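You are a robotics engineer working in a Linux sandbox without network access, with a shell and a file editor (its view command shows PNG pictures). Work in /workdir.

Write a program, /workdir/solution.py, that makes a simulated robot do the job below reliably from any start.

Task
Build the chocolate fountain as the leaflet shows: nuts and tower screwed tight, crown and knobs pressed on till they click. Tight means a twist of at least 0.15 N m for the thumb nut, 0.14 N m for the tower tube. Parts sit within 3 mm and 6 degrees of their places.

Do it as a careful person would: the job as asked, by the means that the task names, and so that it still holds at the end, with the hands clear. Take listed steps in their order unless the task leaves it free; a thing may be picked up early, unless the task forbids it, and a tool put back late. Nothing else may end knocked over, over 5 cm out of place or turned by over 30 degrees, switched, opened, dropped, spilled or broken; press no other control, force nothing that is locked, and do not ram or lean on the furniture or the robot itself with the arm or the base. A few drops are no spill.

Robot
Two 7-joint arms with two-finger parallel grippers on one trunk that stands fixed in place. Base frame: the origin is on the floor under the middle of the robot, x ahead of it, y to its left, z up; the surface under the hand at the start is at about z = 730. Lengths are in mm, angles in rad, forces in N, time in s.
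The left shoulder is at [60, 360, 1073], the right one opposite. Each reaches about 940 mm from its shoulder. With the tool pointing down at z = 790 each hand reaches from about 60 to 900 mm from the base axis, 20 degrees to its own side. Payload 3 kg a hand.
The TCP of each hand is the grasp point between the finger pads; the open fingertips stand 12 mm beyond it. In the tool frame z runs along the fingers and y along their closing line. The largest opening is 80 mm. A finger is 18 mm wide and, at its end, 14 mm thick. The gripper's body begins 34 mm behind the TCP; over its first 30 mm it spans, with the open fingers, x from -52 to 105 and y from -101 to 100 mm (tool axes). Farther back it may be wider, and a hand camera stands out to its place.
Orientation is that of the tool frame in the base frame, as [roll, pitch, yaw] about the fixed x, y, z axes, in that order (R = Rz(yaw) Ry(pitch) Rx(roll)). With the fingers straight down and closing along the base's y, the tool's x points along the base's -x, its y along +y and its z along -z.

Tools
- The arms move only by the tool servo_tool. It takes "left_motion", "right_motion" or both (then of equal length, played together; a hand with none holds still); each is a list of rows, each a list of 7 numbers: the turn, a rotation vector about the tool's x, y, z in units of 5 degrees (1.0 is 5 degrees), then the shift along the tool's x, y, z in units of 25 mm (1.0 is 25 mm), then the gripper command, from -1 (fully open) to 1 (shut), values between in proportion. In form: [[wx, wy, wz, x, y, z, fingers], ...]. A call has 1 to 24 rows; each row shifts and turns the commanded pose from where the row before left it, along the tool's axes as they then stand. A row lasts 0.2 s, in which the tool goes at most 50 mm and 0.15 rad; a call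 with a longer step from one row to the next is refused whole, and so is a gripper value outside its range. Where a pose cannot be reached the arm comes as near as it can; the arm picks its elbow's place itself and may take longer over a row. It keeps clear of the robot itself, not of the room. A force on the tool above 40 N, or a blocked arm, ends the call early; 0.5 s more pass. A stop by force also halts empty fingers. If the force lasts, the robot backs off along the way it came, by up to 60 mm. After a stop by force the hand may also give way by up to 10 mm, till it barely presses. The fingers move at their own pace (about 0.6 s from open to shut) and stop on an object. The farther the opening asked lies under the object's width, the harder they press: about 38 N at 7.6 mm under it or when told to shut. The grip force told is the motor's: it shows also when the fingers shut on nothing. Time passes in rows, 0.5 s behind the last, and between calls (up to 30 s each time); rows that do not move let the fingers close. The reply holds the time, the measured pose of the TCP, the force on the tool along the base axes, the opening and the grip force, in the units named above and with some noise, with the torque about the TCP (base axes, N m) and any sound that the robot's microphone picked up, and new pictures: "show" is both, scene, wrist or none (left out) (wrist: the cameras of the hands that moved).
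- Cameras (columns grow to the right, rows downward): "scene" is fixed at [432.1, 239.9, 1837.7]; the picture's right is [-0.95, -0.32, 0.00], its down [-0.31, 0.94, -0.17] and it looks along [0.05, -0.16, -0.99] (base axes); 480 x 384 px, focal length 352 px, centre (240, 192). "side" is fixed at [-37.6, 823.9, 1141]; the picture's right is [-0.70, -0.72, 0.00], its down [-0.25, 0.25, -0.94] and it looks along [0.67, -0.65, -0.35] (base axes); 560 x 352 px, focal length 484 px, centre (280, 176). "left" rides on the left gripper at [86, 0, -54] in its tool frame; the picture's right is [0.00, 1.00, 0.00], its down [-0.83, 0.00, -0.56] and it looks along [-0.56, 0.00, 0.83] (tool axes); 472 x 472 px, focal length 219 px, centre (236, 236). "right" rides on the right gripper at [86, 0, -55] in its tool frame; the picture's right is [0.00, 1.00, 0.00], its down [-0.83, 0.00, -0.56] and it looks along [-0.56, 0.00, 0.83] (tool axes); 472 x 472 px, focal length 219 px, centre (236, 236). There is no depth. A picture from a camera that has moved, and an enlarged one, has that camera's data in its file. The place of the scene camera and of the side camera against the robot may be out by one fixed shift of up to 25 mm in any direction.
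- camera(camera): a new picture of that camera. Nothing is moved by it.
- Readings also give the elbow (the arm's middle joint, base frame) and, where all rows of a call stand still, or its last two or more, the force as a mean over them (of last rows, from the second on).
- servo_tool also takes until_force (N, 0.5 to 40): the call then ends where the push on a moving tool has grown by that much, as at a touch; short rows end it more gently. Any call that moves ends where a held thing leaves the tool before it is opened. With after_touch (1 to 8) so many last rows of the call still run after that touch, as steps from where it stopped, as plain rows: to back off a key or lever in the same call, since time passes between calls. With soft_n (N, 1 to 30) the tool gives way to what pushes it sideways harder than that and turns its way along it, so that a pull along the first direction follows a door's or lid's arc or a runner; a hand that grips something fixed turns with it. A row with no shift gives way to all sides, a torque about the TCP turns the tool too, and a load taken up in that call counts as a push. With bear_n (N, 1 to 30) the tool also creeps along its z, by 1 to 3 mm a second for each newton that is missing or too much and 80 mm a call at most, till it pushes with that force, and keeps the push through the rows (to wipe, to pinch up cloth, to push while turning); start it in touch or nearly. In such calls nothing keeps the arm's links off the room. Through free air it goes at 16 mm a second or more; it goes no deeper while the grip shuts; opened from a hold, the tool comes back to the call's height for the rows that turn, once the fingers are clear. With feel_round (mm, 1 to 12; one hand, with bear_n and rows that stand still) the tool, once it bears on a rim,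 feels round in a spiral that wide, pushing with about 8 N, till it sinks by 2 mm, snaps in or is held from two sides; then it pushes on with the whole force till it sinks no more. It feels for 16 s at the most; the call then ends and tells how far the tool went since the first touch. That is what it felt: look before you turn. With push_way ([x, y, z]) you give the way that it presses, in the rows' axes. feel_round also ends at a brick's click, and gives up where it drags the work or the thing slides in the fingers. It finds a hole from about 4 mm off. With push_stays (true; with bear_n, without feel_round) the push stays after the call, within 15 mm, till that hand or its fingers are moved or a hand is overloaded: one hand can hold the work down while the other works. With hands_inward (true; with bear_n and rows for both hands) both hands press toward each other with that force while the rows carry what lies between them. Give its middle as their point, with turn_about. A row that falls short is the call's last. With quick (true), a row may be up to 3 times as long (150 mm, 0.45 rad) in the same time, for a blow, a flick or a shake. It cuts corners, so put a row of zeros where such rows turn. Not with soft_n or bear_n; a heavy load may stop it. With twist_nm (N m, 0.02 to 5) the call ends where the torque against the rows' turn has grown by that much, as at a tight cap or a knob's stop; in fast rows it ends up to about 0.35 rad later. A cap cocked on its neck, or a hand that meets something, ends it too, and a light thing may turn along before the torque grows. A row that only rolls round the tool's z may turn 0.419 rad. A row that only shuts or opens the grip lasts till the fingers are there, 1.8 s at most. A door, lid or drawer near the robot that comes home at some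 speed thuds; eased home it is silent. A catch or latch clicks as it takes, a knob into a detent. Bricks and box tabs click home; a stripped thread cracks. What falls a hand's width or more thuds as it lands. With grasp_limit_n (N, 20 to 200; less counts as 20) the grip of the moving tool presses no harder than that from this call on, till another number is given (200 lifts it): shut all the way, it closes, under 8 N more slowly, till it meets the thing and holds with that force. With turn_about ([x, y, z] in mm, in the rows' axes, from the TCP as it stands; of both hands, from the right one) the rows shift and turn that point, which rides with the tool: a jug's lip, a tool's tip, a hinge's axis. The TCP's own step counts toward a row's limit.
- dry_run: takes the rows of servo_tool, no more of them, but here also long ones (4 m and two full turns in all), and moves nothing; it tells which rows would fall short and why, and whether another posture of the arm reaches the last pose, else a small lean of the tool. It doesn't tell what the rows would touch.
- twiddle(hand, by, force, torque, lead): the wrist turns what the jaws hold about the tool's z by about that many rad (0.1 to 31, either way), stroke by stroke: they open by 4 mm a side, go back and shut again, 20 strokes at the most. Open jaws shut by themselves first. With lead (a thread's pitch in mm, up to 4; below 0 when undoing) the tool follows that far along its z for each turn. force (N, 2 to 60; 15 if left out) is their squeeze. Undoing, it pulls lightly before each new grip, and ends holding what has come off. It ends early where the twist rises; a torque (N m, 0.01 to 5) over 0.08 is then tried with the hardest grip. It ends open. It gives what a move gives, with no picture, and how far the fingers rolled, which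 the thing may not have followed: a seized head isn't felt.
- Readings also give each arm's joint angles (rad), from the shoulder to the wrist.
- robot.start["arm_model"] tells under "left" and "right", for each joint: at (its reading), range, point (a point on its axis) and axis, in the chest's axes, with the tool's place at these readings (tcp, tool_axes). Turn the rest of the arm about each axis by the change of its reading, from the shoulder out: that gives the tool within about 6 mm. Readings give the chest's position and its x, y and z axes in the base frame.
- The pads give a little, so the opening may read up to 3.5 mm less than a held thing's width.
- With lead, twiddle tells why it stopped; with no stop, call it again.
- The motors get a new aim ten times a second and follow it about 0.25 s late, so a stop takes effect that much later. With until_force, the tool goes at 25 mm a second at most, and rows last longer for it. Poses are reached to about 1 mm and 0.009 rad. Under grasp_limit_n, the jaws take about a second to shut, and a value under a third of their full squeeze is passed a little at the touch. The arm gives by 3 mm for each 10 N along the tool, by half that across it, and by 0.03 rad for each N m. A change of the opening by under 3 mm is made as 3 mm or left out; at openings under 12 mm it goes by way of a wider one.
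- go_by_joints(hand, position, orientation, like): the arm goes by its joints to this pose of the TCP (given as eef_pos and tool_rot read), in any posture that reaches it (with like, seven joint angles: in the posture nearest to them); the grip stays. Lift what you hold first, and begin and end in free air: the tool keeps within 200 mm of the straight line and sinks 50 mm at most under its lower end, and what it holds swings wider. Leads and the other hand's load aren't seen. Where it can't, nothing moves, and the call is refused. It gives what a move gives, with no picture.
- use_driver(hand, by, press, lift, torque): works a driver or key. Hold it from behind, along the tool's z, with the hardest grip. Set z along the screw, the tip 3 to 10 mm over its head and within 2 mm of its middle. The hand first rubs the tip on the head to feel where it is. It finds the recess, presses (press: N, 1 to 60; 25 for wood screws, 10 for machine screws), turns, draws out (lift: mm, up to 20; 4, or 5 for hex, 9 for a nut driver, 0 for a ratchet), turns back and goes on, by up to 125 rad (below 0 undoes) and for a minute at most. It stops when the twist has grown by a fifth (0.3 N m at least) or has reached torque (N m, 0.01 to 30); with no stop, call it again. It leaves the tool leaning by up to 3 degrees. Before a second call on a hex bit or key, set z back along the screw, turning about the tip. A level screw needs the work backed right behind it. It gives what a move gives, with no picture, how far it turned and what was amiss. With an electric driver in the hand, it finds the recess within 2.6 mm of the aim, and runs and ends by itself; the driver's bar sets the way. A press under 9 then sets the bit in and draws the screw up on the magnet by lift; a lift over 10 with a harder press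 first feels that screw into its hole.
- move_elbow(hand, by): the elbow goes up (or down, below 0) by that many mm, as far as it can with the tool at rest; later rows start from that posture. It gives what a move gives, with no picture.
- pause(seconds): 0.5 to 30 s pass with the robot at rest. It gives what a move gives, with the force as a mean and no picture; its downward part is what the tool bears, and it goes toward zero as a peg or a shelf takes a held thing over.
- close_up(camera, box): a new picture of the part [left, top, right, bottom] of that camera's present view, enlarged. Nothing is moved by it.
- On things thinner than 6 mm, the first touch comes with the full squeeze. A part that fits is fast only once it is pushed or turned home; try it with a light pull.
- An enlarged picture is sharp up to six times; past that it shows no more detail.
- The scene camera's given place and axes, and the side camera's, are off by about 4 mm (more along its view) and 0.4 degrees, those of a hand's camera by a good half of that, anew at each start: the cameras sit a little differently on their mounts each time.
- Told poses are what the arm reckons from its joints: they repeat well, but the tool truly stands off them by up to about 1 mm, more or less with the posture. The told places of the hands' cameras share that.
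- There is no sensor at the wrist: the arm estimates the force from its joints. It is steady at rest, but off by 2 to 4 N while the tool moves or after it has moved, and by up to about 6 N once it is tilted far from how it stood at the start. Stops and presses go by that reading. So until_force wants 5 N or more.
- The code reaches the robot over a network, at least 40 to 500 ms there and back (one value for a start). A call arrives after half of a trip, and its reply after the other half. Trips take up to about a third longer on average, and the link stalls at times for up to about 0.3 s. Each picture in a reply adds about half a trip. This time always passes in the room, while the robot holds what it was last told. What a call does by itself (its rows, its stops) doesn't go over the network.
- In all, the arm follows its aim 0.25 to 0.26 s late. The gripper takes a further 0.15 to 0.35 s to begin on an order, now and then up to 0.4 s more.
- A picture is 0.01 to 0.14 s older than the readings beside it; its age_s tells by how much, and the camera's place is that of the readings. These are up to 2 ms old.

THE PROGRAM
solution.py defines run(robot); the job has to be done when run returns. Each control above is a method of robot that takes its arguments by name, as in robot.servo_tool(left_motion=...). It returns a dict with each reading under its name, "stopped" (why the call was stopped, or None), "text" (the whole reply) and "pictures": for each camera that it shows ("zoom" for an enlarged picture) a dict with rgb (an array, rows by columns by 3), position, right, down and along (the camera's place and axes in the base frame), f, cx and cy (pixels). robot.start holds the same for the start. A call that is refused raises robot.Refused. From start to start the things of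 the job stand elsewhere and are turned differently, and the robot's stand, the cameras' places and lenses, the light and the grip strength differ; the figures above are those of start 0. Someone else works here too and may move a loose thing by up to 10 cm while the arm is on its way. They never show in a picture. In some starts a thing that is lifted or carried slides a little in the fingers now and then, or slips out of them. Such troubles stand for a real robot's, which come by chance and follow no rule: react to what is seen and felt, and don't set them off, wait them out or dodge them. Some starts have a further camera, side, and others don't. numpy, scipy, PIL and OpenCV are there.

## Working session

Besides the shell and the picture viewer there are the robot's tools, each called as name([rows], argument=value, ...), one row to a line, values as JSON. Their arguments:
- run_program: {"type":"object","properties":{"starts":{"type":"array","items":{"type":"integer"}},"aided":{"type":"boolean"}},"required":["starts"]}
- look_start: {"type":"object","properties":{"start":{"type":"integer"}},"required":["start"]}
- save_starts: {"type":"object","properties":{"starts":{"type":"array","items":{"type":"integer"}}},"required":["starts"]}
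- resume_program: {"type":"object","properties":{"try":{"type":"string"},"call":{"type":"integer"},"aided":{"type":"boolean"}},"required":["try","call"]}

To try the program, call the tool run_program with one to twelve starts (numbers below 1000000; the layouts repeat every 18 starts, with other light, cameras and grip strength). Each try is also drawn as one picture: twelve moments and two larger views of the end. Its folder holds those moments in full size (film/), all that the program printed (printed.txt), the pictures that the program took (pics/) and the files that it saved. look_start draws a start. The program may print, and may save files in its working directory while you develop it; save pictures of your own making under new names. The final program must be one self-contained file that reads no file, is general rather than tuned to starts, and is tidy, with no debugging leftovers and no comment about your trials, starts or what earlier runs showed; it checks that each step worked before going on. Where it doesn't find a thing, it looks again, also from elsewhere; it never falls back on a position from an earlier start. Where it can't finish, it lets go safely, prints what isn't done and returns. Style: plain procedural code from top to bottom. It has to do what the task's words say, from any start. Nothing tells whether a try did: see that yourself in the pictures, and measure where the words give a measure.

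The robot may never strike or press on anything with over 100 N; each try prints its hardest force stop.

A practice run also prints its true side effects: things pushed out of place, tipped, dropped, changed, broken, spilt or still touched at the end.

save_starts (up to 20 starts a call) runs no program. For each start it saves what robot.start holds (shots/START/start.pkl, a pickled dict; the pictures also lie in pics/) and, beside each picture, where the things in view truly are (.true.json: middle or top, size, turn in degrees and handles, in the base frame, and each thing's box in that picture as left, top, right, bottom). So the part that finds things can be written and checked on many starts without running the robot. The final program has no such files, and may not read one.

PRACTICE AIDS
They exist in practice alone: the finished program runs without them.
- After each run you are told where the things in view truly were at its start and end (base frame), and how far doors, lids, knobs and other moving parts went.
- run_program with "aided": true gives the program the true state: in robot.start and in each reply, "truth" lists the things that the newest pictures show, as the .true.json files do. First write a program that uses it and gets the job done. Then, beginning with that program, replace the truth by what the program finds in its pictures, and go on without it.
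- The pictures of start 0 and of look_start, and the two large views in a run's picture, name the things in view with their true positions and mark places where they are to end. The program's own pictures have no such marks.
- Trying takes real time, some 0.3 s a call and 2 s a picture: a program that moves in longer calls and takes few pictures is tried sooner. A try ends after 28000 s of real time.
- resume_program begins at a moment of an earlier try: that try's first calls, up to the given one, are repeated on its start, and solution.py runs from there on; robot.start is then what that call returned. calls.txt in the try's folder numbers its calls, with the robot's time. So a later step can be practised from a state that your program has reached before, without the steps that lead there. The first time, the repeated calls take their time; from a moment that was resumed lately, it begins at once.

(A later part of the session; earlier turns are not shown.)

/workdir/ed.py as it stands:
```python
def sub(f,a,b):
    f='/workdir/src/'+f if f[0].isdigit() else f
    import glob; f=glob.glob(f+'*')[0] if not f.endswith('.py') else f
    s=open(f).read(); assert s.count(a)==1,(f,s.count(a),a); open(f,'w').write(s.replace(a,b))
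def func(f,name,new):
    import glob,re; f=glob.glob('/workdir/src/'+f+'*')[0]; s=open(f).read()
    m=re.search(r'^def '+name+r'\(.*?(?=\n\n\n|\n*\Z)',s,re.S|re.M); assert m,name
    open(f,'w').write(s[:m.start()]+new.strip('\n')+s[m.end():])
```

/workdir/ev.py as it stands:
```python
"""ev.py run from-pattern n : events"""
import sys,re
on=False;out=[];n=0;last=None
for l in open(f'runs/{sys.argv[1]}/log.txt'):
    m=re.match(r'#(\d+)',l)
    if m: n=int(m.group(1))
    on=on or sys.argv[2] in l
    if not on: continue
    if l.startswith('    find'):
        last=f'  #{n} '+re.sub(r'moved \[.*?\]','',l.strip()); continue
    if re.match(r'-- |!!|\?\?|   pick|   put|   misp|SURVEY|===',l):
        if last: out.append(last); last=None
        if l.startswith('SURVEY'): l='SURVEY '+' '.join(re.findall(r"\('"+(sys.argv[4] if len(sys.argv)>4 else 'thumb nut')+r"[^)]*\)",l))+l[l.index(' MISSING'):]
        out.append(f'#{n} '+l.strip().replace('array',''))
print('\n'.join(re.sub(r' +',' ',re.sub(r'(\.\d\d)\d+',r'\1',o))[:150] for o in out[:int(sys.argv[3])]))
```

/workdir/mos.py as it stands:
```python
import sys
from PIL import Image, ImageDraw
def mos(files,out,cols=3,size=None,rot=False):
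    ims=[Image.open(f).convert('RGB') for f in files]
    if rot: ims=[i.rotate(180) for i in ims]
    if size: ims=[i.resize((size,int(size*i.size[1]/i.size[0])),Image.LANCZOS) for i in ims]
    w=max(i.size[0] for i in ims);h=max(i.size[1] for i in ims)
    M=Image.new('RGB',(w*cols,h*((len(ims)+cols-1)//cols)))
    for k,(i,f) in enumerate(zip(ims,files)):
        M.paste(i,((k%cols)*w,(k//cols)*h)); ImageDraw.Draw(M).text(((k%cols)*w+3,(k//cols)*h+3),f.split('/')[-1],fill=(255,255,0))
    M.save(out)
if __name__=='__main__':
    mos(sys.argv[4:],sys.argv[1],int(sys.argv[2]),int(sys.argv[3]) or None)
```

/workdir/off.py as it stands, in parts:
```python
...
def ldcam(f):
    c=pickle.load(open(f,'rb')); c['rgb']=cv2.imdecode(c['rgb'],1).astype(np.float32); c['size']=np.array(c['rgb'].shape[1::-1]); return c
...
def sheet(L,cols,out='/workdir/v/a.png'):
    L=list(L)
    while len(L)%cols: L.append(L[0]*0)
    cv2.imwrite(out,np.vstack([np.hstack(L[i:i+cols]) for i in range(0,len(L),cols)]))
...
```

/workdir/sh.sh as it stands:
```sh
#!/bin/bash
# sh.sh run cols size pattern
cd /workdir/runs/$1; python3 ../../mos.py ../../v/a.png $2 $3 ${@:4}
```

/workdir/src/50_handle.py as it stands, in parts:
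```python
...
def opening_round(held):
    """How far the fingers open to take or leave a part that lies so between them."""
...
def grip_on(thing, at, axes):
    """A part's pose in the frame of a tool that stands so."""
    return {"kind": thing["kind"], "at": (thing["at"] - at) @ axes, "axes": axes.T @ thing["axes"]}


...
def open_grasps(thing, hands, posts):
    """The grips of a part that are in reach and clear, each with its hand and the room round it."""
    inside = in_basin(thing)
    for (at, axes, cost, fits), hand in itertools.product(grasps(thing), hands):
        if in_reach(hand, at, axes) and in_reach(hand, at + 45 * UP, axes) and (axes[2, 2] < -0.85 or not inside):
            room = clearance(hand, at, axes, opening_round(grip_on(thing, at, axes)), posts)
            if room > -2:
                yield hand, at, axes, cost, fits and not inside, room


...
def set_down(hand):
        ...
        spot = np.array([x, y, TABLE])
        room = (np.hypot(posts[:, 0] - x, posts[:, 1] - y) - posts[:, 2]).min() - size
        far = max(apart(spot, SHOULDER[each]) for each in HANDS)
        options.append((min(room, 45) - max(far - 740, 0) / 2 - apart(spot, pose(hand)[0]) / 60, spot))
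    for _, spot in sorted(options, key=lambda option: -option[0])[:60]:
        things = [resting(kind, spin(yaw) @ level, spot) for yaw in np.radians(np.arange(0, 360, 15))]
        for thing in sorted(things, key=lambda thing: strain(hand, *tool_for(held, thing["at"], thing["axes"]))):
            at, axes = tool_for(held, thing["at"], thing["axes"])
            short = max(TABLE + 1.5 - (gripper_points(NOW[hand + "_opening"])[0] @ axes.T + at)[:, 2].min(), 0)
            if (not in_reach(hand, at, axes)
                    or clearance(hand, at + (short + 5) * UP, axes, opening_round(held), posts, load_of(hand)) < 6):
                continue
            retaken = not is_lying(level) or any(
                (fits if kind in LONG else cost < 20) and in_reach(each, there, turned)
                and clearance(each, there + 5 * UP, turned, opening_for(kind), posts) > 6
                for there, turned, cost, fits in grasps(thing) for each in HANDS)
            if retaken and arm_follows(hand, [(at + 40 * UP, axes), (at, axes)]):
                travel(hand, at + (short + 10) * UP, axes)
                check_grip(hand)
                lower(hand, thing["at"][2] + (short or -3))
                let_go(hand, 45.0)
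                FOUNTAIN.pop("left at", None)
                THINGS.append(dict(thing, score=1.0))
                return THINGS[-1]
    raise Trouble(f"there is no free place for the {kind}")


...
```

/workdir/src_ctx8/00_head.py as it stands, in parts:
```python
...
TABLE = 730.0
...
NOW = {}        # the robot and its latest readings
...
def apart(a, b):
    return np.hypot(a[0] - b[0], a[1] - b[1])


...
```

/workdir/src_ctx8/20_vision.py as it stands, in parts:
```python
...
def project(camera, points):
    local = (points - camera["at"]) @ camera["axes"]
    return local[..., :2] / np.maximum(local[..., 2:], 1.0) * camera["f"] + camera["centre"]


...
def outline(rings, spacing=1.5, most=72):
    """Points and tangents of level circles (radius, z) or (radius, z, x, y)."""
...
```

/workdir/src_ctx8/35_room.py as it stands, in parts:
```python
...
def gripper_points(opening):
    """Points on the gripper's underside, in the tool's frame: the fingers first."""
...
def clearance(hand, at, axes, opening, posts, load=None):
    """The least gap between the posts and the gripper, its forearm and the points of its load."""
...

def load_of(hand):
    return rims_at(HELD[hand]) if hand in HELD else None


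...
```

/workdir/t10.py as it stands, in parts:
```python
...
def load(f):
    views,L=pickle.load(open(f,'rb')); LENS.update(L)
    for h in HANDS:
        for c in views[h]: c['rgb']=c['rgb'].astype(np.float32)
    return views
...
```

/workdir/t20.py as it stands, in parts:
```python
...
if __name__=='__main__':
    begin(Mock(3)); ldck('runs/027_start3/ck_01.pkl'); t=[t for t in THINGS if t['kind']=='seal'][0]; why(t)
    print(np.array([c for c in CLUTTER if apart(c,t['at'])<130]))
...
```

run_program(starts=[340,341,343,344,346,349])

```text
start 340: the program ran to its end; ended at 1170 s after 401 calls; force stops 0; side effects: fountain auger on the floor; picture: runs/046_start340/film.png
truly, at the start (base frame, mm): fountain base middle [682.0, -5.0, 767.0], turned -84.0 degrees; fountain basin middle [596.0, 209.0, 746.0], turned -90.0 degrees; shaft seal middle [848.0, -115.0, 734.0], turned 25.0 degrees; tower foot middle [764.0, 155.0, 741.0], turned 87.0 degrees; auger middle [713.0, -234.0, 813.0], turned -114.0 degrees; large tier middle [810.0, 303.0, 743.0], turned -94.0 degrees; spacer sleeve middle [514.0, 384.0, 737.0], turned 106.0 degrees; medium tier middle [943.0, -349.0, 742.0], turned -3.0 degrees; spacer sleeve middle [683.0, 370.0, 737.0], turned 71.0 degrees; small tier middle [694.0, -339.0, 741.0], turned -178.0 degrees; thumb nut middle [479.0, 89.0, 745.0], turned 22.0 degrees; thumb nut middle [560.0, -231.0, 745.0], turned -102.0 degrees; thumb nut middle [508.0, -237.0, 745.0], turned 179.0 degrees; tower tube middle [659.0, -181.0, 754.0], turned -132.0 degrees; crown middle [516.0, -361.0, 745.0], turned 80.0 degrees; heat knob middle [547.0, -134.0, 739.0], turned 37.0 degrees
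truly, at the end (base frame, mm): fountain base middle [682.0, -4.0, 767.0], turned -85.0 degrees; fountain basin middle [713.0, -3.0, 796.0], turned -85.0 degrees; shaft seal middle [713.0, -2.0, 787.0], turned 45.0 degrees; tower foot middle [709.0, -13.0, 794.0], turned 155.0 degrees; auger middle [379.0, -146.0, 13.0], turned 95.0 degrees; large tier middle [810.0, 303.0, 743.0], turned -94.0 degrees; spacer sleeve middle [514.0, 384.0, 737.0], turned 106.0 degrees; medium tier middle [943.0, -349.0, 742.0], turned -3.0 degrees; spacer sleeve middle [683.0, 370.0, 737.0], turned 71.0 degrees; small tier middle [694.0, -339.0, 741.0], turned -178.0 degrees; thumb nut middle [757.0, 2.0, 802.0], turned 38.0 degrees; thumb nut middle [694.0, -41.0, 807.0], turned -158.0 degrees; thumb nut middle [688.0, 34.0, 807.0], turned -94.0 degrees; tower tube middle [714.0, -2.0, 854.0], turned -82.0 degrees; crown middle [516.0, -361.0, 745.0], turned 80.0 degrees; heat knob middle [547.0, -134.0, 739.0], turned 37.0 degrees
dev misplaced thumb nut
the thumb nut could not be lifted
dev misplaced auger
no hand can get at the auger
the auger is not where it was seen
the auger is not where it was seen
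the auger is not where it was seen
no hand can get at the auger
EXC aise
                         ~~~~^^^
  File "solution.py", line 1883, in note
    if X['n']>=9: raise RuntimeError('dev stop')
                  ^^^^^^^^^^^^^^^^^^^^^^^^^^^^^^
RuntimeError: dev stop

start 341: the program ran to its end; ended at 1330 s after 434 calls; force stops 0; side effects: none; picture: runs/046_start341/film.png
truly, at the start (base frame, mm): fountain base middle [689.0, 94.0, 767.0], turned -106.0 degrees; fountain basin middle [546.0, 309.0, 746.0], turned -90.0 degrees; shaft seal middle [526.0, 129.0, 734.0], turned 27.0 degrees; tower foot middle [755.0, 300.0, 741.0], turned 146.0 degrees; auger middle [729.0, -147.0, 814.0], turned -89.0 degrees; large tier middle [768.0, 452.0, 743.0], turned -84.0 degrees; spacer sleeve middle [453.0, 474.0, 737.0], turned -168.0 degrees; medium tier middle [589.0, -273.0, 742.0], turned -175.0 degrees; spacer sleeve middle [588.0, 481.0, 737.0], turned -105.0 degrees; small tier middle [462.0, -247.0, 741.0], turned 146.0 degrees; thumb nut middle [475.0, 58.0, 745.0], turned 73.0 degrees; thumb nut middle [641.0, -67.0, 745.0], turned -38.0 degrees; thumb nut middle [461.0, -37.0, 745.0], turned -74.0 degrees; tower tube middle [568.0, -21.0, 750.0], turned 8.0 degrees; crown middle [537.0, -81.0, 745.0], turned -22.0 degrees; heat knob middle [547.0, -153.0, 739.0], turned 9.0 degrees
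truly, at the end (base frame, mm): fountain base middle [689.0, 94.0, 767.0], turned -107.0 degrees; fountain basin middle [719.0, 86.0, 796.0], turned 12.0 degrees; shaft seal middle [719.0, 86.0, 787.0], turned 28.0 degrees; tower foot middle [710.0, 78.0, 794.0], turned 132.0 degrees; auger middle [618.0, -8.0, 743.0], turned -135.0 degrees; large tier middle [768.0, 452.0, 743.0], turned -84.0 degrees; spacer sleeve middle [453.0, 474.0, 737.0], turned -168.0 degrees; medium tier middle [589.0, -273.0, 742.0], turned -175.0 degrees; spacer sleeve middle [588.0, 481.0, 737.0], turned -105.0 degrees; small tier middle [462.0, -247.0, 741.0], turned 146.0 degrees; thumb nut middle [709.0, 128.0, 807.0], turned 131.0 degrees; thumb nut middle [686.0, 55.0, 807.0], turned -81.0 degrees; thumb nut middle [760.0, 72.0, 802.0], turned -109.0 degrees; tower tube middle [718.0, 86.0, 854.0], turned 59.0 degrees; crown middle [537.0, -81.0, 745.0], turned -22.0 degrees; heat knob middle [547.0, -153.0, 739.0], turned 9.0 degrees
dev misplaced thumb nut
the right hand did not get where it was sent
the fingers met something on their way to the auger
the fingers met something on their way to the auger
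the fingers met something on their way to the auger
the fingers met something on their way to the auger
the fingers met something on their way to the auger
the fingers met something on their way to the auger
EXC aise
                         ~~~~^^^
  File "solution.py", line 1883, in note
    if X['n']>=9: raise RuntimeError('dev stop')
                  ^^^^^^^^^^^^^^^^^^^^^^^^^^^^^^
RuntimeError: dev stop

start 343: the program ran to its end; ended at 1276 s after 432 calls; force stops 0; side effects: fountain auger on the floor; picture: runs/046_start343/film.png
truly, at the start (base frame, mm): fountain base middle [689.0, -69.0, 767.0], turned -82.0 degrees; fountain basin middle [549.0, 199.0, 746.0], turned -87.0 degrees; shaft seal middle [515.0, -78.0, 734.0], turned 11.0 degrees; tower foot middle [821.0, 90.0, 741.0], turned 0.0 degrees; auger middle [836.0, -294.0, 814.0], turned -69.0 degrees; large tier middle [842.0, 248.0, 743.0], turned 13.0 degrees; spacer sleeve middle [509.0, 341.0, 737.0], turned -60.0 degrees; medium tier middle [853.0, -415.0, 742.0], turned -153.0 degrees; spacer sleeve middle [670.0, 336.0, 737.0], turned -91.0 degrees; small tier middle [589.0, -257.0, 741.0], turned -112.0 degrees; thumb nut middle [548.0, -378.0, 745.0], turned -27.0 degrees; thumb nut middle [733.0, -206.0, 745.0], turned -22.0 degrees; thumb nut middle [719.0, -481.0, 745.0], turned 96.0 degrees; tower tube middle [654.0, -465.0, 750.0], turned -164.0 degrees; crown middle [725.0, -343.0, 745.0], turned 175.0 degrees; heat knob middle [842.0, -115.0, 739.0], turned -162.0 degrees
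truly, at the end (base frame, mm): fountain base middle [688.0, -68.0, 767.0], turned -85.0 degrees; fountain basin middle [719.0, -64.0, 796.0], turned -85.0 degrees; shaft seal middle [718.0, -64.0, 787.0], turned 3.0 degrees; tower foot middle [713.0, -55.0, 794.0], turned 36.0 degrees; auger middle [252.0, -145.0, 13.0], turned 75.0 degrees; large tier middle [842.0, 248.0, 743.0], turned 13.0 degrees; spacer sleeve middle [509.0, 341.0, 737.0], turned -60.0 degrees; medium tier middle [853.0, -415.0, 742.0], turned -153.0 degrees; spacer sleeve middle [670.0, 336.0, 737.0], turned -91.0 degrees; small tier middle [589.0, -257.0, 741.0], turned -112.0 degrees; thumb nut middle [693.0, -29.0, 807.0], turned 84.0 degrees; thumb nut middle [763.0, -61.0, 802.0], turned -89.0 degrees; thumb nut middle [700.0, -105.0, 807.0], turned 146.0 degrees; tower tube middle [719.0, -64.0, 854.0], turned -103.0 degrees; crown middle [725.0, -343.0, 745.0], turned 175.0 degrees; heat knob middle [640.0, 61.0, 739.0], turned -166.0 degrees
the foot could not be lifted
the foot could not be lifted
dev misplaced thumb nut
dev misplaced auger
no hand can get at the auger
the auger is not where it was seen
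no hand can get at the auger
no hand can get at the auger
EXC aise
                         ~~~~^^^
  File "solution.py", line 1883, in note
    if X['n']>=9: raise RuntimeError('dev stop')
                  ^^^^^^^^^^^^^^^^^^^^^^^^^^^^^^
RuntimeError: dev stop

start 344: the program ran to its end; ended at 1586 s after 602 calls; force stops 0; side effects: none; picture: runs/046_start344/film.png
truly, at the start (base frame, mm): fountain base middle [615.0, 40.0, 767.0], turned -100.0 degrees; fountain basin middle [496.0, 259.0, 746.0], turned -90.0 degrees; shaft seal middle [440.0, -64.0, 734.0], turned -67.0 degrees; tower foot middle [688.0, 240.0, 741.0], turned 68.0 degrees; auger middle [640.0, -191.0, 814.0], turned -77.0 degrees; large tier middle [746.0, 422.0, 743.0], turned 102.0 degrees; spacer sleeve middle [461.0, 399.0, 737.0], turned 167.0 degrees; medium tier middle [530.0, -321.0, 742.0], turned -35.0 degrees; spacer sleeve middle [388.0, 442.0, 737.0], turned -84.0 degrees; small tier middle [511.0, -147.0, 741.0], turned -69.0 degrees; thumb nut middle [452.0, 2.0, 745.0], turned 120.0 degrees; thumb nut middle [457.0, 60.0, 745.0], turned -161.0 degrees; thumb nut middle [389.0, -192.0, 745.0], turned 171.0 degrees; tower tube middle [847.0, -170.0, 750.0], turned -1.0 degrees; crown middle [777.0, -257.0, 745.0], turned 114.0 degrees; heat knob middle [407.0, -317.0, 739.0], turned 49.0 degrees
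truly, at the end (base frame, mm): fountain base middle [616.0, 40.0, 767.0], turned -100.0 degrees; fountain basin middle [646.0, 33.0, 796.0], turned -100.0 degrees; shaft seal middle [646.0, 34.0, 787.0], turned -63.0 degrees; tower foot middle [643.0, 44.0, 794.0], turned 20.0 degrees; auger middle [647.0, 35.0, 863.0], turned 69.0 degrees; large tier middle [647.0, 34.0, 835.0], turned 93.0 degrees; spacer sleeve middle [647.0, 34.0, 855.0], turned 167.0 degrees; medium tier middle [647.0, 34.0, 864.0], turned -31.0 degrees; spacer sleeve middle [647.0, 34.0, 883.0], turned -109.0 degrees; small tier middle [647.0, 34.0, 893.0], turned -81.0 degrees; thumb nut middle [689.0, 26.0, 802.0], turned 96.0 degrees; thumb nut middle [631.0, 76.0, 807.0], turned 88.0 degrees; thumb nut middle [618.0, 1.0, 807.0], turned 116.0 degrees; tower tube middle [647.0, 34.0, 854.0], turned 176.0 degrees; crown middle [647.0, 34.0, 922.0], turned 134.0 degrees; heat knob middle [540.0, 86.0, 763.0], turned -6.0 degrees
dev misplaced thumb nut
the right hand did not get where it was sent
the sleeve is not properly between the fingers
the medium tier could not be lifted
dev misplaced white knob
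the white knob is not where it was seen
the white knob is not where it was seen
the white knob is not where it was seen
EXC aise
                         ~~~~^^^
  File "solution.py", line 1883, in note
    if X['n']>=9: raise RuntimeError('dev stop')
                  ^^^^^^^^^^^^^^^^^^^^^^^^^^^^^^
RuntimeError: dev stop

start 346: the program ran to its end; ended at 1453 s after 523 calls; force stops 0; side effects: none; picture: runs/046_start346/film.png
truly, at the start (base frame, mm): fountain base middle [489.0, 153.0, 767.0], turned -86.0 degrees; fountain basin middle [388.0, 391.0, 746.0], turned -74.0 degrees; shaft seal middle [456.0, 18.0, 734.0], turned -121.0 degrees; tower foot middle [605.0, 359.0, 741.0], turned -82.0 degrees; auger middle [576.0, -91.0, 814.0], turned -90.0 degrees; large tier middle [593.0, 504.0, 743.0], turned 109.0 degrees; spacer sleeve middle [298.0, 547.0, 737.0], turned -123.0 degrees; medium tier middle [567.0, -241.0, 742.0], turned -99.0 degrees; spacer sleeve middle [402.0, 546.0, 737.0], turned 82.0 degrees; small tier middle [334.0, -239.0, 741.0], turned 59.0 degrees; thumb nut middle [636.0, 102.0, 745.0], turned 9.0 degrees; thumb nut middle [454.0, -43.0, 745.0], turned -74.0 degrees; thumb nut middle [326.0, 125.0, 745.0], turned -173.0 degrees; tower tube middle [515.0, -104.0, 750.0], turned 160.0 degrees; crown middle [450.0, -235.0, 745.0], turned -151.0 degrees; heat knob middle [322.0, -53.0, 739.0], turned 101.0 degrees
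truly, at the end (base frame, mm): fountain base middle [487.0, 154.0, 767.0], turned -88.0 degrees; fountain basin middle [518.0, 154.0, 796.0], turned -87.0 degrees; shaft seal middle [518.0, 155.0, 787.0], turned 163.0 degrees; tower foot middle [529.0, 156.0, 794.0], turned -88.0 degrees; auger middle [517.0, 156.0, 863.0], turned -88.0 degrees; large tier middle [518.0, 155.0, 835.0], turned 114.0 degrees; spacer sleeve middle [519.0, 155.0, 883.0], turned -133.0 degrees; medium tier middle [518.0, 155.0, 864.0], turned -95.0 degrees; spacer sleeve middle [518.0, 155.0, 855.0], turned 87.0 degrees; small tier middle [519.0, 156.0, 893.0], turned 63.0 degrees; thumb nut middle [498.0, 116.0, 807.0], turned -82.0 degrees; thumb nut middle [562.0, 157.0, 802.0], turned -52.0 degrees; thumb nut middle [495.0, 192.0, 807.0], turned -71.0 degrees; tower tube middle [518.0, 155.0, 854.0], turned -100.0 degrees; crown middle [472.0, -234.0, 754.0], turned -113.0 degrees; heat knob middle [322.0, -53.0, 739.0], turned 101.0 degrees
dev misplaced seal
dev misplaced thumb nut
the sleeve is not where it was seen
the sleeve was not found
dev misplaced crown
the crown was not found
the crown was not found
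the crown was not found
EXC aise
                         ~~~~^^^
  File "solution.py", line 1883, in note
    if X['n']>=9: raise RuntimeError('dev stop')
                  ^^^^^^^^^^^^^^^^^^^^^^^^^^^^^^
RuntimeError: dev stop

start 349: the program ran to its end; ended at 1402 s after 537 calls; force stops 0; side effects: none; picture: runs/046_start349/film.png
truly, at the start (base frame, mm): fountain base middle [589.0, -8.0, 767.0], turned 86.0 degrees; fountain basin middle [446.0, 209.0, 746.0], turned -90.0 degrees; shaft seal middle [328.0, 144.0, 734.0], turned 175.0 degrees; tower foot middle [674.0, 161.0, 741.0], turned -110.0 degrees; auger middle [595.0, -258.0, 814.0], turned -65.0 degrees; large tier middle [640.0, 352.0, 743.0], turned 66.0 degrees; spacer sleeve middle [375.0, 363.0, 737.0], turned 107.0 degrees; medium tier middle [498.0, -383.0, 742.0], turned -105.0 degrees; spacer sleeve middle [443.0, 381.0, 737.0], turned 92.0 degrees; small tier middle [353.0, -215.0, 741.0], turned -35.0 degrees; thumb nut middle [403.0, -132.0, 745.0], turned -99.0 degrees; thumb nut middle [408.0, 72.0, 745.0], turned 96.0 degrees; thumb nut middle [429.0, 11.0, 745.0], turned -24.0 degrees; tower tube middle [675.0, -353.0, 750.0], turned -79.0 degrees; crown middle [453.0, -270.0, 745.0], turned -178.0 degrees; heat knob middle [334.0, -319.0, 739.0], turned -88.0 degrees
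truly, at the end (base frame, mm): fountain base middle [587.0, -9.0, 767.0], turned 85.0 degrees; fountain basin middle [556.0, -5.0, 796.0], turned -155.0 degrees; shaft seal middle [556.0, -6.0, 787.0], turned 98.0 degrees; tower foot middle [561.0, -16.0, 794.0], turned -155.0 degrees; auger middle [557.0, -6.0, 863.0], turned -44.0 degrees; large tier middle [557.0, -6.0, 835.0], turned 65.0 degrees; spacer sleeve middle [557.0, -6.0, 855.0], turned 102.0 degrees; medium tier middle [557.0, -6.0, 864.0], turned -79.0 degrees; spacer sleeve middle [557.0, -6.0, 883.0], turned 73.0 degrees; small tier middle [556.0, -6.0, 893.0], turned -24.0 degrees; thumb nut middle [581.0, 29.0, 807.0], turned 15.0 degrees; thumb nut middle [574.0, -47.0, 807.0], turned 59.0 degrees; thumb nut middle [512.0, -3.0, 802.0], turned -62.0 degrees; tower tube middle [556.0, -6.0, 854.0], turned -55.0 degrees; crown middle [472.0, -258.0, 753.0], turned 144.0 degrees; heat knob middle [334.0, -319.0, 739.0], turned -88.0 degrees
dev misplaced seal
the left hand did not get where it was sent
dev misplaced thumb nut
the large tier could not be lifted
dev misplaced crown
the crown was not found
no hand can get at the crown
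the crown is not where it was seen
EXC aise
                         ~~~~^^^
  File "solution.py", line 1883, in note
    if X['n']>=9: raise RuntimeError('dev stop')
                  ^^^^^^^^^^^^^^^^^^^^^^^^^^^^^^
RuntimeError: dev stop
```

```bash
cd /workdir && for s in 340 341 343 344 349; do echo "== $s"; grep -B2 -E "TROUBLE.*(could not be lifted|did not get where)" runs/046_start$s/log.txt | grep -v "^--$" | cut -c1-230; done
```

```text
== 340
#195 servo right=1 t536 [ 508.4 -237.1  761.7] F[1.3 0.3 1.1] M[-0.01  0.04 -0.04] o23.8 g39.5 j[ 0.4  0.4 -0.1] 
#196 servo right=3 t538 [ 507.7 -237.2  800.1] F[-0.4 -0.4  0.8] M[ 0.06 -0.05 -0.13] o0.0 g30.4 j[ 0.4  0.3 -0.1] stopped in row 3 (right hand): the held thing left the tool; the commanded pose is now the measured one
!! TROUBLE the thumb nut could not be lifted
== 341
#264 dry every row is in reach
#265 servo right=17 t806 [583.7 -35.3 937.3] F[ 0.9 -0.1 -0.7] M[-0.09  0.41  0.12] o0.0 g29.3 j[0.6 0.5 0.1] stopped in row 6 (right hand): the held thing left the tool; the commanded pose is now the measured one
!! TROUBLE the right hand did not get where it was sent
== 343
#109 servo left=1 t196 [581.  159.4 749.7] F[-0.1 -0.5  1.2] M[-0.01 -0.12  0.14] o42.5 g33.8 j[ 0.6  0.6 -0.2] 
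#110 servo left=3 t198 [581.  160.  790.4] F[-1.   0.1 -0.4] M[ 0.07 -0.18  0.  ] o32.5 g0.1 j[ 0.6  0.5 -0.2] stopped in row 3 (left hand): the held thing left the tool; the commanded pose is now the measured one
!! TROUBLE the foot could not be lifted
#134 servo left=1 t263 [579.4 160.  749.8] F[-0.1 -0.2  0.1] M[0.   0.03 0.15] o42.5 g33.7 j[ 0.5  0.6 -0.1] 
#135 servo left=3 t265 [580.2 160.6 790.4] F[ 1.   0.6 -0.1] M[ 0.04  0.11 -0.02] o31.3 g0.0 j[ 0.6  0.5 -0.2] stopped in row 3 (left hand): the held thing left the tool; the commanded pose is now the measured one
!! TROUBLE the foot could not be lifted
== 344
#262 servo right=24 t839 [380.4 174.6 957.1] F[ 2.3 -1.6  1.7] M[0.11 0.39 0.29] o12.1 g24.8 j[0.8 0.5 0.5] right hand out of reach, approached as far as the arm can: row 23 (row 23: the arm would meet the other arm; short by 6.0 
#263 servo right=8 t840 [380.1 175.6 949.4] F[ 5.  -1.6  1.3] M[-0.1   0.54  0.2 ] o12.1 g24.7 j[0.8 0.5 0.5] right hand out of reach, approached as far as the arm can: row 1 (row 1: the arm would meet the other arm; short by 23.0
!! TROUBLE the right hand did not get where it was sent
#380 servo right=1 t1087 [ 530.5 -320.9  756.7] F[1.6 0.9 0.2] M[-0.12  0.09 -0.04] o42.2 g25.0 j[-0.5  0.6  0.5] 
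#381 servo right=3 t1088 [ 530.5 -320.8  797.3] F[0.6 0.1 0.9] M[-0.02 -0.16  0.05] o32.3 g0.1 j[-0.6  0.4  0.6] stopped in row 3 (right hand): the held thing left the tool; the commanded pose is now the measured one
!! TROUBLE the medium tier could not be lifted
== 349
#172 servo left=3 t508 [407.5  71.4 801.5] F[-1.4 -0.8 -0.6] M[ 0.07 -0.16  0.08] o23.7 g22.4 j[ 0.8  0.3 -0.1] 
#173 servo left=10 t509 [420.7  63.  861.5] F[0.6 0.6 0.5] M[-0.06  0.06  0.14] o0.0 g16.8 j[ 0.8  0.2 -0.1] stopped in row 3 (left hand): the held thing left the tool; the commanded pose is now the measured one
!! TROUBLE the left hand did not get where it was sent
#343 servo left=1 t965 [640.4 350.7 759.1] F[-0.5 -0.7  0.8] M[ 0.04 -0.06  0.13] o42.2 g21.6 j[-0.2  0.7  0.2] 
#344 servo left=3 t967 [639.3 351.7 799.7] F[-0.4  0.3 -1.7] M[-0.24  0.01  0.07] o25.0 g0.0 j[-0.2  0.6  0.2] stopped in row 3 (left hand): the held thing left the tool; the commanded pose is now the measured one
!! TROUBLE the large tier could not be lifted
```

```bash
cd /workdir && python3 ev.py 046_start341 '#264' 16 auger; grep -B4 -E "TROUBLE.*met something on their way to the auger" runs/046_start341/log.txt | grep -v "^--$" | cut -c1-170 | head -10; python3 ev.py 046_start340 'misplace auger' 12 auger;  python3 ev.py 046_start343 'misplace auger' 8 auger; ls runs/046_start341/o2[89]*find* | tr '\n' ' ' | sed 's#runs/046_start341/##g'
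```

```text
#265 !! TROUBLE the right hand did not get where it was sent
#266 -- (again auger [596.32 -78.52 802.6 ] )
#266 -- (again found False [] )
#280 SURVEY ('auger', [676.0, -67.0], 0.67) MISSING []
#280 -- auger t 858.6
 #282 find auger [568.84 42.3 743.2 ] share 0.49
#286 pick auger right [659.41 -52.45 749.46] lean 0.44 room 4.0
#289 !! TROUBLE the fingers met something on their way to the auger
#290 -- (again auger [596.32 -78.52 802.6 ] )
#290 -- (again found False [] )
#304 SURVEY ('auger', [668.0, -59.0], 0.7) MISSING []
#304 -- auger t 931.7
 #306 find auger [570.04 42.13 742.51] share 0.49
#310 pick auger right [651.18 -43.15 749.72] lean 0.33 room 0.0
#313 !! TROUBLE the fingers met something on their way to the auger
#314 -- (again auger [596.32 -78.52 802.6 ] )
   pick auger right [659.41 -52.45 749.46] lean 0.44 room 4.0
#287 servo right=7 t875 [660.  -52.4 781.2] F[-1.3 -0.3  0.4] M[0.06 0.   0.07] o39.5 g0.2 j[0.4 0.8 0. ] 
#288 servo right=6 until_force=9 t878 [659.  -52.6 754.4] F[-2.7 -0.7  0.8] M[-0.09 -0.1   0.01] o39.5 g0.3 j[0.4 0.8 0. ] stopped in row 6 (right hand): the force on the
#289 servo right=1 until_force=9 t879 [659.  -52.4 754.4] F[-2.   1.4 -0.8] M[-0.18 -0.12  0.  ] o39.5 g0.1 j[0.4 0.8 0. ] stopped in row 1 (right hand): the force on the
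!! TROUBLE the fingers met something on their way to the auger
   pick auger right [651.18 -43.15 749.72] lean 0.33 room 0.0
#311 servo right=9 t953 [651.5 -43.  781.8] F[-0.5 -0.7 -0.1] M[-0.05  0.01  0.12] o39.5 g0.1 j[0.5 0.7 0. ] 
#312 servo right=6 until_force=9 t955 [651.2 -43.  755.5] F[-1.3  0.  -2.1] M[ 0.02 -0.12  0.09] o39.5 g0.1 j[0.5 0.8 0.1] stopped in row 6 (right hand): the force on the
#313 servo right=1 until_force=9 t956 [651.2 -43.6 755.2] F[-0.4  0.1 -1.1] M[-0.02  0.15  0.17] o39.5 g0.1 j[0.5 0.8 0.1] stopped in row 1 (right hand): the force on the
!! TROUBLE the fingers met something on their way to the auger
#297 -- (misplace auger table )
#302 misplaced at [ 440. -240. 779.3]
#302 !! TROUBLE dev misplaced auger
#303 -- (again auger [ 440. -240. 779.3] )
#303 -- (again found False [] )
#317 SURVEY ('auger', [926.0, 221.0], 0.62) MISSING []
#317 -- auger t 894.5
#317 !! TROUBLE no hand can get at the auger
#317 -- (again auger [ 440. -240. 779.3] )
#317 -- (again found False [] )
#331 SURVEY ('auger', [684.0, -64.0], 0.35) MISSING []
#331 -- auger t 940.0
#349 -- (misplace auger table )
#354 misplaced at [ 460. -160. 779.25]
#354 !! TROUBLE dev misplaced auger
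#355 -- (again auger [ 460. -160. 779.25] )
#355 -- (again found False [] )
#369 SURVEY ('auger', [584.0, -141.0], 0.41) MISSING []
#369 -- auger t 1054.8
#369 !! TROUBLE no hand can get at the auger
o283_662_find.jpg o283_663_find.jpg o284_664_find.jpg o284_665_find.jpg o285_666_find.jpg o285_667_find.jpg 
```

```bash
cd /workdir && ./sh.sh 046_start341 3 380 'o283_66*' 'o284_66*' 'o285_66*'; grep "    find auger" runs/046_start341/log.txt | head -14 | tail -8 | cut -c1-100
```

```text
    find auger [667.86 -58.23 743.87] moved [-0.26  0.2   0.17] share 0.58
    find auger [568.84  42.3  743.2 ] moved [0.17 0.08 0.07] share 0.49
    find auger [668.18 -57.53 743.65] moved [-0.25  1.02  0.44] share 0.61
    find auger [577.21  34.81 735.31] moved [ 8.35 -7.17 -7.79] share 0.37
    find auger [668.45 -57.95 744.38] moved [ 0.26 -0.42  0.73] share 0.62
    find auger [570.31  42.31 739.87] moved [ 1.37 -1.02 -2.22] share 0.44
    find auger [668.03 -57.51 744.25] moved [-0.41  0.44 -0.13] share 0.6
    find auger [570.04  42.13 742.51] moved [ 0.82 -0.79 -0.31] share 0.49
```

View /workdir/v/a.png

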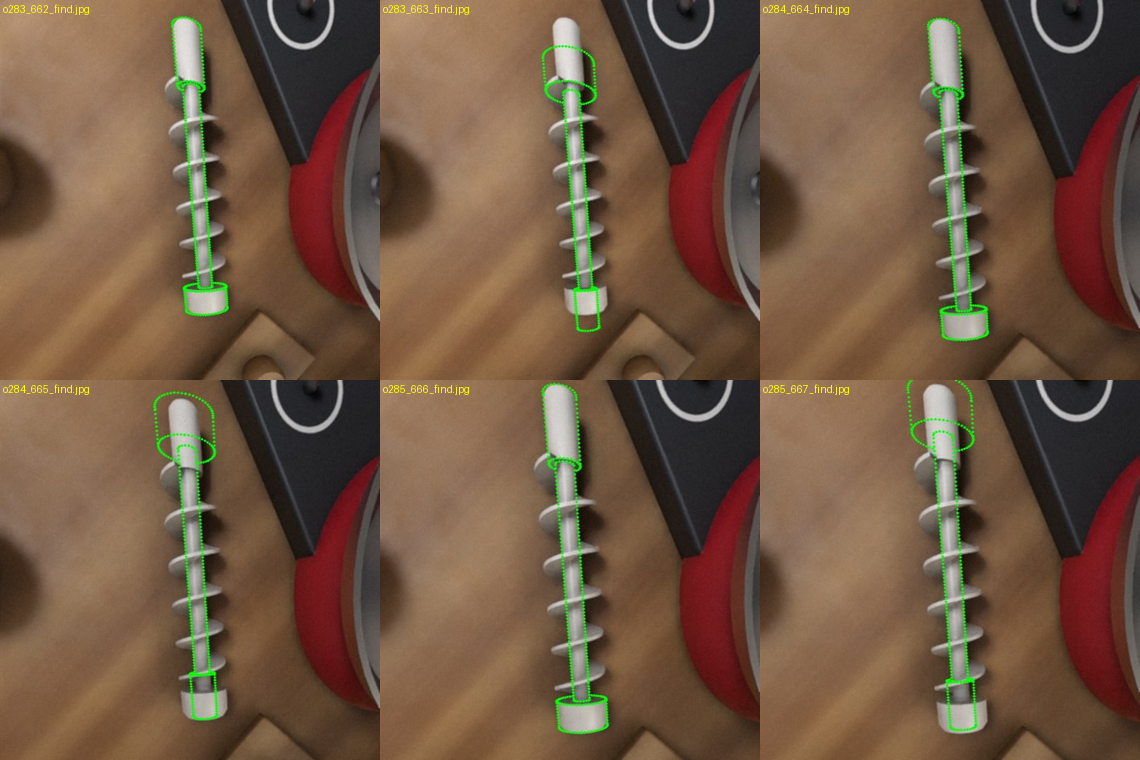

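```bash
cd /workdir && cat > t54.py <<'E'
exec(open('off.py').read())
L=[]
for run in sorted(glob.glob('runs/04[246]_start*')):
    fs=sorted(glob.glob(run+'/ck_01.pkl'))
    if not fs: continue
    n,st,now=pickle.load(open(fs[0],'rb'))
    S=np.array(st['FOUNTAIN'].get('stand',[]))
    if len(S)==0: print(run,'none'); continue
    cams=[ldcam(f'{run}/c{k:03d}.pkl') for k in (8,12) if glob.glob(f'{run}/c{k:03d}.pkl')]
    cams=[c for c in cams if c['rgb'].shape[0]>600]
    if not cams: continue
    c=min(cams,key=lambda c:apart(c['at'],S[0]))
    P=np.vstack([outline([(r,z,x,y)],4)[0] for x,y,r,z in S])
    im=np.ascontiguousarray(c['rgb'][...,::-1].astype(np.uint8))
    for q in project(c,S[:,[0,1,3]]): cv2.circle(im,(int(q[0]),int(q[1])),2,(0,255,0),-1)
    p=project(c,np.append(S[0,:2],742)).astype(int); im=np.pad(im,((160,160),(160,160),(0,0)))[p[1]:p[1]+320,p[0]:p[0]+320]
    im=cv2.resize(im,(200,200),interpolation=cv2.INTER_AREA); cv2.putText(im,f'{run[-3:]} {len(S)}',(2,14),0,0.5,(0,255,255)); L.append(im)
sheet(L,6)
E
python3 t54.py
```

```text
runs/044_start333 none
```

View /workdir/v/a.png

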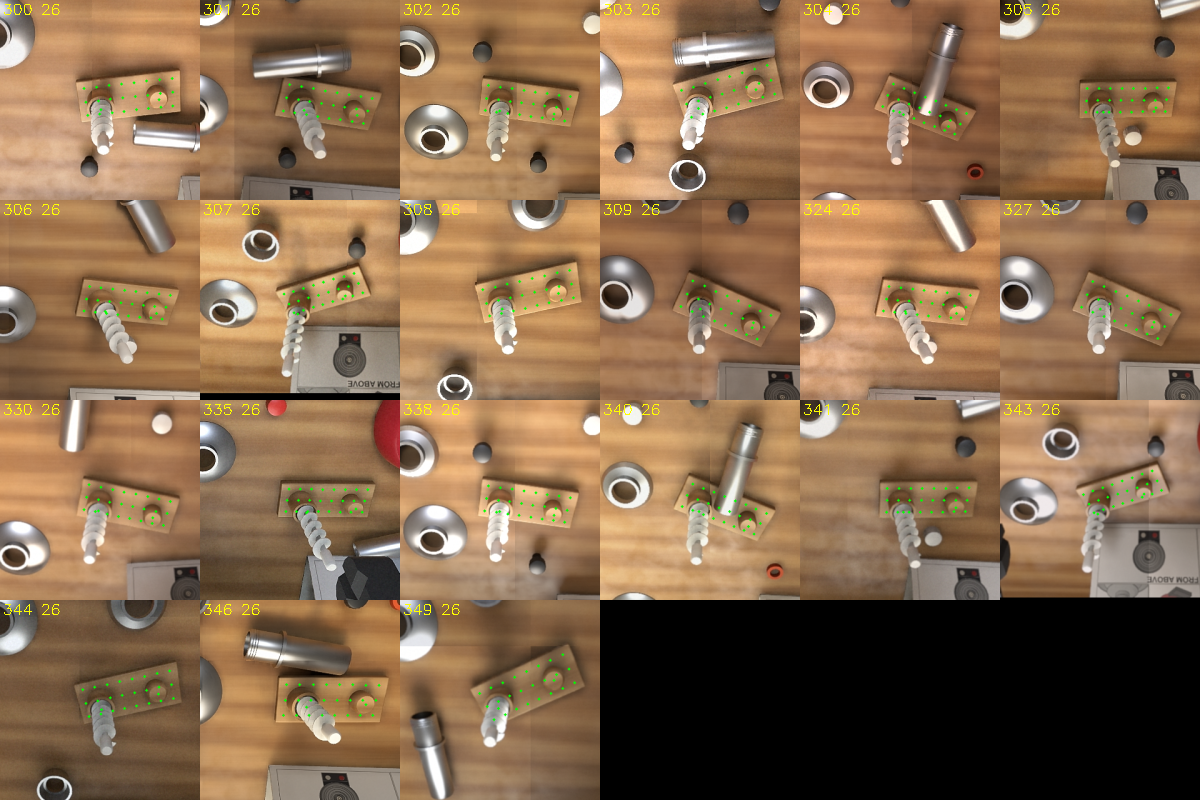

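```bash
cd /workdir && grep -E "^#2(5[4-9]|6[0-5]) |pick auger" runs/046_start341/log.txt | head -14| cut -c1-130; cat > t55.py <<'E'
exec(open('off.py').read())
run='runs/046_start341'
n,st,now=pickle.load(open(run+'/ck_07.pkl','rb')); S=np.array(st['FOUNTAIN']['stand']); print(n,S[0],S[1],S[3],S[-1])
L=[]
for k in (280,):
    c=ldcam(f'{run}/c{k:03d}.pkl')
    im=np.ascontiguousarray(c['rgb'][...,::-1].astype(np.uint8))
    for q in project(c,S[:,[0,1,3]]): cv2.circle(im,(int(q[0]),int(q[1])),2,(0,255,0),-1)
    p=project(c,np.array([660,-50,742.])).astype(int); L.append(cv2.resize(np.pad(im,((200,200),(200,200),(0,0)))[p[1]:p[1]+400,p[0]:p[0]+400],(600,600)))
sheet(L,1)
E
python3 t55.py
```

```text
#254 servo right=5 t790 [718.6  86.6 940.3] F[-1.3 -1.  -1. ] M[ 0.04  0.01 -0.18] o51.0 g0.0 j[0.5 1.  0.2] 
#255 dry every row is in reach
#256 servo right=7 t793 [742.5 -80.  931.9] F[-1.  -1.4  0.2] M[0.18 0.13 0.06] o80.1 g0.2 j[0.1 0.7 0.3] 
#259 dry every row is in reach
   pick auger right [ 729.64 -146.61  884.09] lean 0.29 room 40.0
#260 servo right=7 t799 [ 729.7 -146.6  907.6] F[-1.2  1.7  0. ] M[-0.11  0.09  0.18] o25.0 g0.1 j[0.3 0.8 0.1] 
#261 servo right=4 until_force=9 t801 [ 729.5 -146.5  884.1] F[-0.3 -1.1 -1.5] M[0.04 0.25 0.16] o25.0 g0.1 j[0.3 0.8 0.1] 
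#262 servo right=1 t802 [ 729.5 -146.6  884. ] F[-0.2 -1.1 -1.3] M[0.06 0.27 0.16] o12.0 g36.9 j[0.3 0.8 0.1] 
#263 servo right=4 t804 [ 730.1 -146.8  930. ] F[-0.2 -1.  -1.3] M[-0.02  0.28 -0.12] o12.0 g36.6 j[0.3 0.7 0.1] 
#264 dry every row is in reach
#265 servo right=17 t806 [583.7 -35.3 937.3] F[ 0.9 -0.1 -0.7] M[-0.09  0.41  0.12] o0.0 g29.3 j[0.6 0.5 0.1] stopped in row 6 (ri
   pick auger right [659.41 -52.45 749.46] lean 0.44 room 4.0
   pick auger right [651.18 -43.15 749.72] lean 0.33 room 0.0
   pick auger right [659.4  -52.39 749.09] lean 0.43 room 3.7
254 [ 725.05 -142.93   18.5   774.97] [ 745.28 -162.7    11.    741.97] [ 705.28 -163.15   11.    741.97] [724.18 -66.93  13.   763.97]Traceback (most recent call last):
  File "/workdir/t55.py", line 6, in <module>
    c=ldcam(f'{run}/c{k:03d}.pkl')
  File "<string>", line 9, in ldcam
FileNotFoundError: [Errno 2] No such file or directory: 'runs/046_start341/c280.pkl'
```

View /workdir/v/a.png

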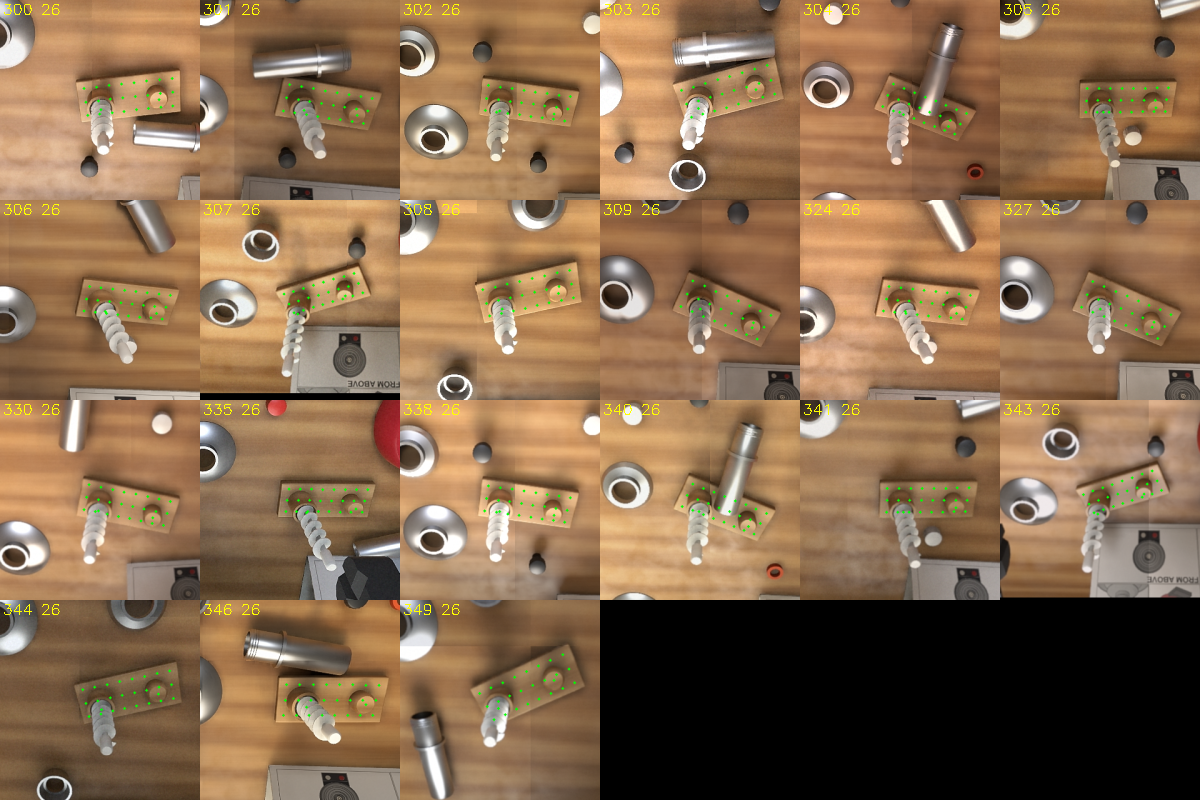

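```bash
cd /workdir && cat > p18.py <<'E'
from ed import *
sub('35','''def load_of(hand):''','''def tip_height(at, axes, opening):
    """How far the gripper's lowest point is over the table."""
    return (gripper_points(opening)[0] @ axes.T + at)[:, 2].min() - TABLE


def load_of(hand):''')
sub('50','''            room = clearance(hand, at, axes, opening_round(grip_on(thing, at, axes)), posts)
            if room > -2:
''','''            opening = opening_round(grip_on(thing, at, axes))
            room = clearance(hand, at, axes, opening, posts)
            if room > -2 and tip_height(at, axes, opening) > 0:
''')
sub('50','''short = max(TABLE + 1.5 - (gripper_points(NOW[hand + "_opening"])[0] @ axes.T + at)[:, 2].min(), 0)''','''short = max(1.5 - tip_height(at, axes, NOW[hand + "_opening"]), 0)''')
E
python3 p18.py; python3 ev.py 046_start344 'misplace white' 22 'white knob'; python3 ev.py 046_start346 'misplace crown' 9 crown;  python3 ev.py 046_start349 'misplace crown' 16 crown; python3 ev.py 046_start346 'sleeve is not where' 12 sleeve; for s in 344 346 349; do ls -S runs/046_start$s/c[456]*.pkl | head -6 | sed 's/.*\///' | sort | tr '\n' ' '; echo; done
```

```text
#519 -- (misplace white knob table )
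#524 misplaced at [ 420. -260. 745.03]
#524 !! TROUBLE dev misplaced white knob
#525 -- (again white knob [ 420. -260. 745.03] )
#525 -- (again found False [] )
#539 SURVEY ('white knob', [791.0, 313.0], 0.59) MISSING []
#539 -- white knob t 1389.8
 #542 find white knob [787.8 291.91 742.27] share 0.18
#542 !! TROUBLE the white knob is not where it was seen
#545 -- (again white knob [ 420. -260. 745.03] )
#545 -- (again found False [] )
#559 SURVEY ('white knob', [418.0, -263.0], 0.54) MISSING []
#559 -- white knob t 1455.5
 #561 find white knob [ 418.5 -263. 742.26] share 0.43
#561 !! TROUBLE the white knob is not where it was seen
#564 -- (again white knob [ 420. -260. 745.03] )
#564 -- (again found False [] )
#578 SURVEY ('white knob', [435.0, -266.0], 0.62) MISSING []
#578 -- white knob t 1515.0
 #581 find white knob [ 417.77 -262.06 742.24] share 0.35
#581 !! TROUBLE the white knob is not where it was seen
#585 -- (again white knob [ 420. -260. 745.03] )
#458 -- (misplace crown table )
#463 misplaced at [ 460. -240. 756.06]
#463 !! TROUBLE dev misplaced crown
#464 -- (again crown [ 460. -240. 756.06] )
#464 -- (again found False [] )
#478 SURVEY MISSING ['crown']
#478 -- crown t 1295.1
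#478 !! TROUBLE the crown was not found
#478 -- (again crown [ 460. -240. 756.06] )
#471 -- (misplace crown table )
#476 misplaced at [ 460. -260. 756.2]
#476 !! TROUBLE dev misplaced crown
#477 -- (again crown [ 460. -260. 756.2] )
#477 -- (again found False [] )
#491 SURVEY MISSING ['crown']
#491 -- crown t 1247.4
#491 !! TROUBLE the crown was not found
#491 -- (again crown [ 460. -260. 756.2] )
#491 -- (again found False [] )
#505 SURVEY ('crown', [934.0, -184.0], 0.54) MISSING []
#505 -- crown t 1293.9
#505 !! TROUBLE no hand can get at the crown
#505 -- (again crown [ 460. -260. 756.2] )
#505 -- (again found False [] )
#519 SURVEY ('crown', [461.0, -263.0], 0.46) MISSING []
#378 !! TROUBLE the sleeve is not where it was seen
#394 SURVEY MISSING ['sleeve']
#394 -- sleeve t 1107.5
#394 !! TROUBLE the sleeve was not found
#408 SURVEY ('sleeve', [298.0, 547.0], 0.72) MISSING []
#408 -- sleeve t 1145.2
 #410 find sleeve [297.37 547.02 730.01] share 1.0
#413 pick sleeve left [297.37 547.02 747.13] lean 0.3 room 40.0
#426 === checkpoint 12 call 427
#426 -- small tier t 1177.1
 #429 find small tier [ 333.75 -239.59 729.99] share 0.97
#432 pick small tier left [ 333.75 -239.59 754.99] lean 0.0 room 32.2
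c533.pkl c537.pkl c557.pkl c572.pkl c576.pkl c597.pkl 
c402.pkl c472.pkl c476.pkl c486.pkl c500.pkl c514.pkl 
c485.pkl c489.pkl c499.pkl c513.pkl c517.pkl c531.pkl 
```

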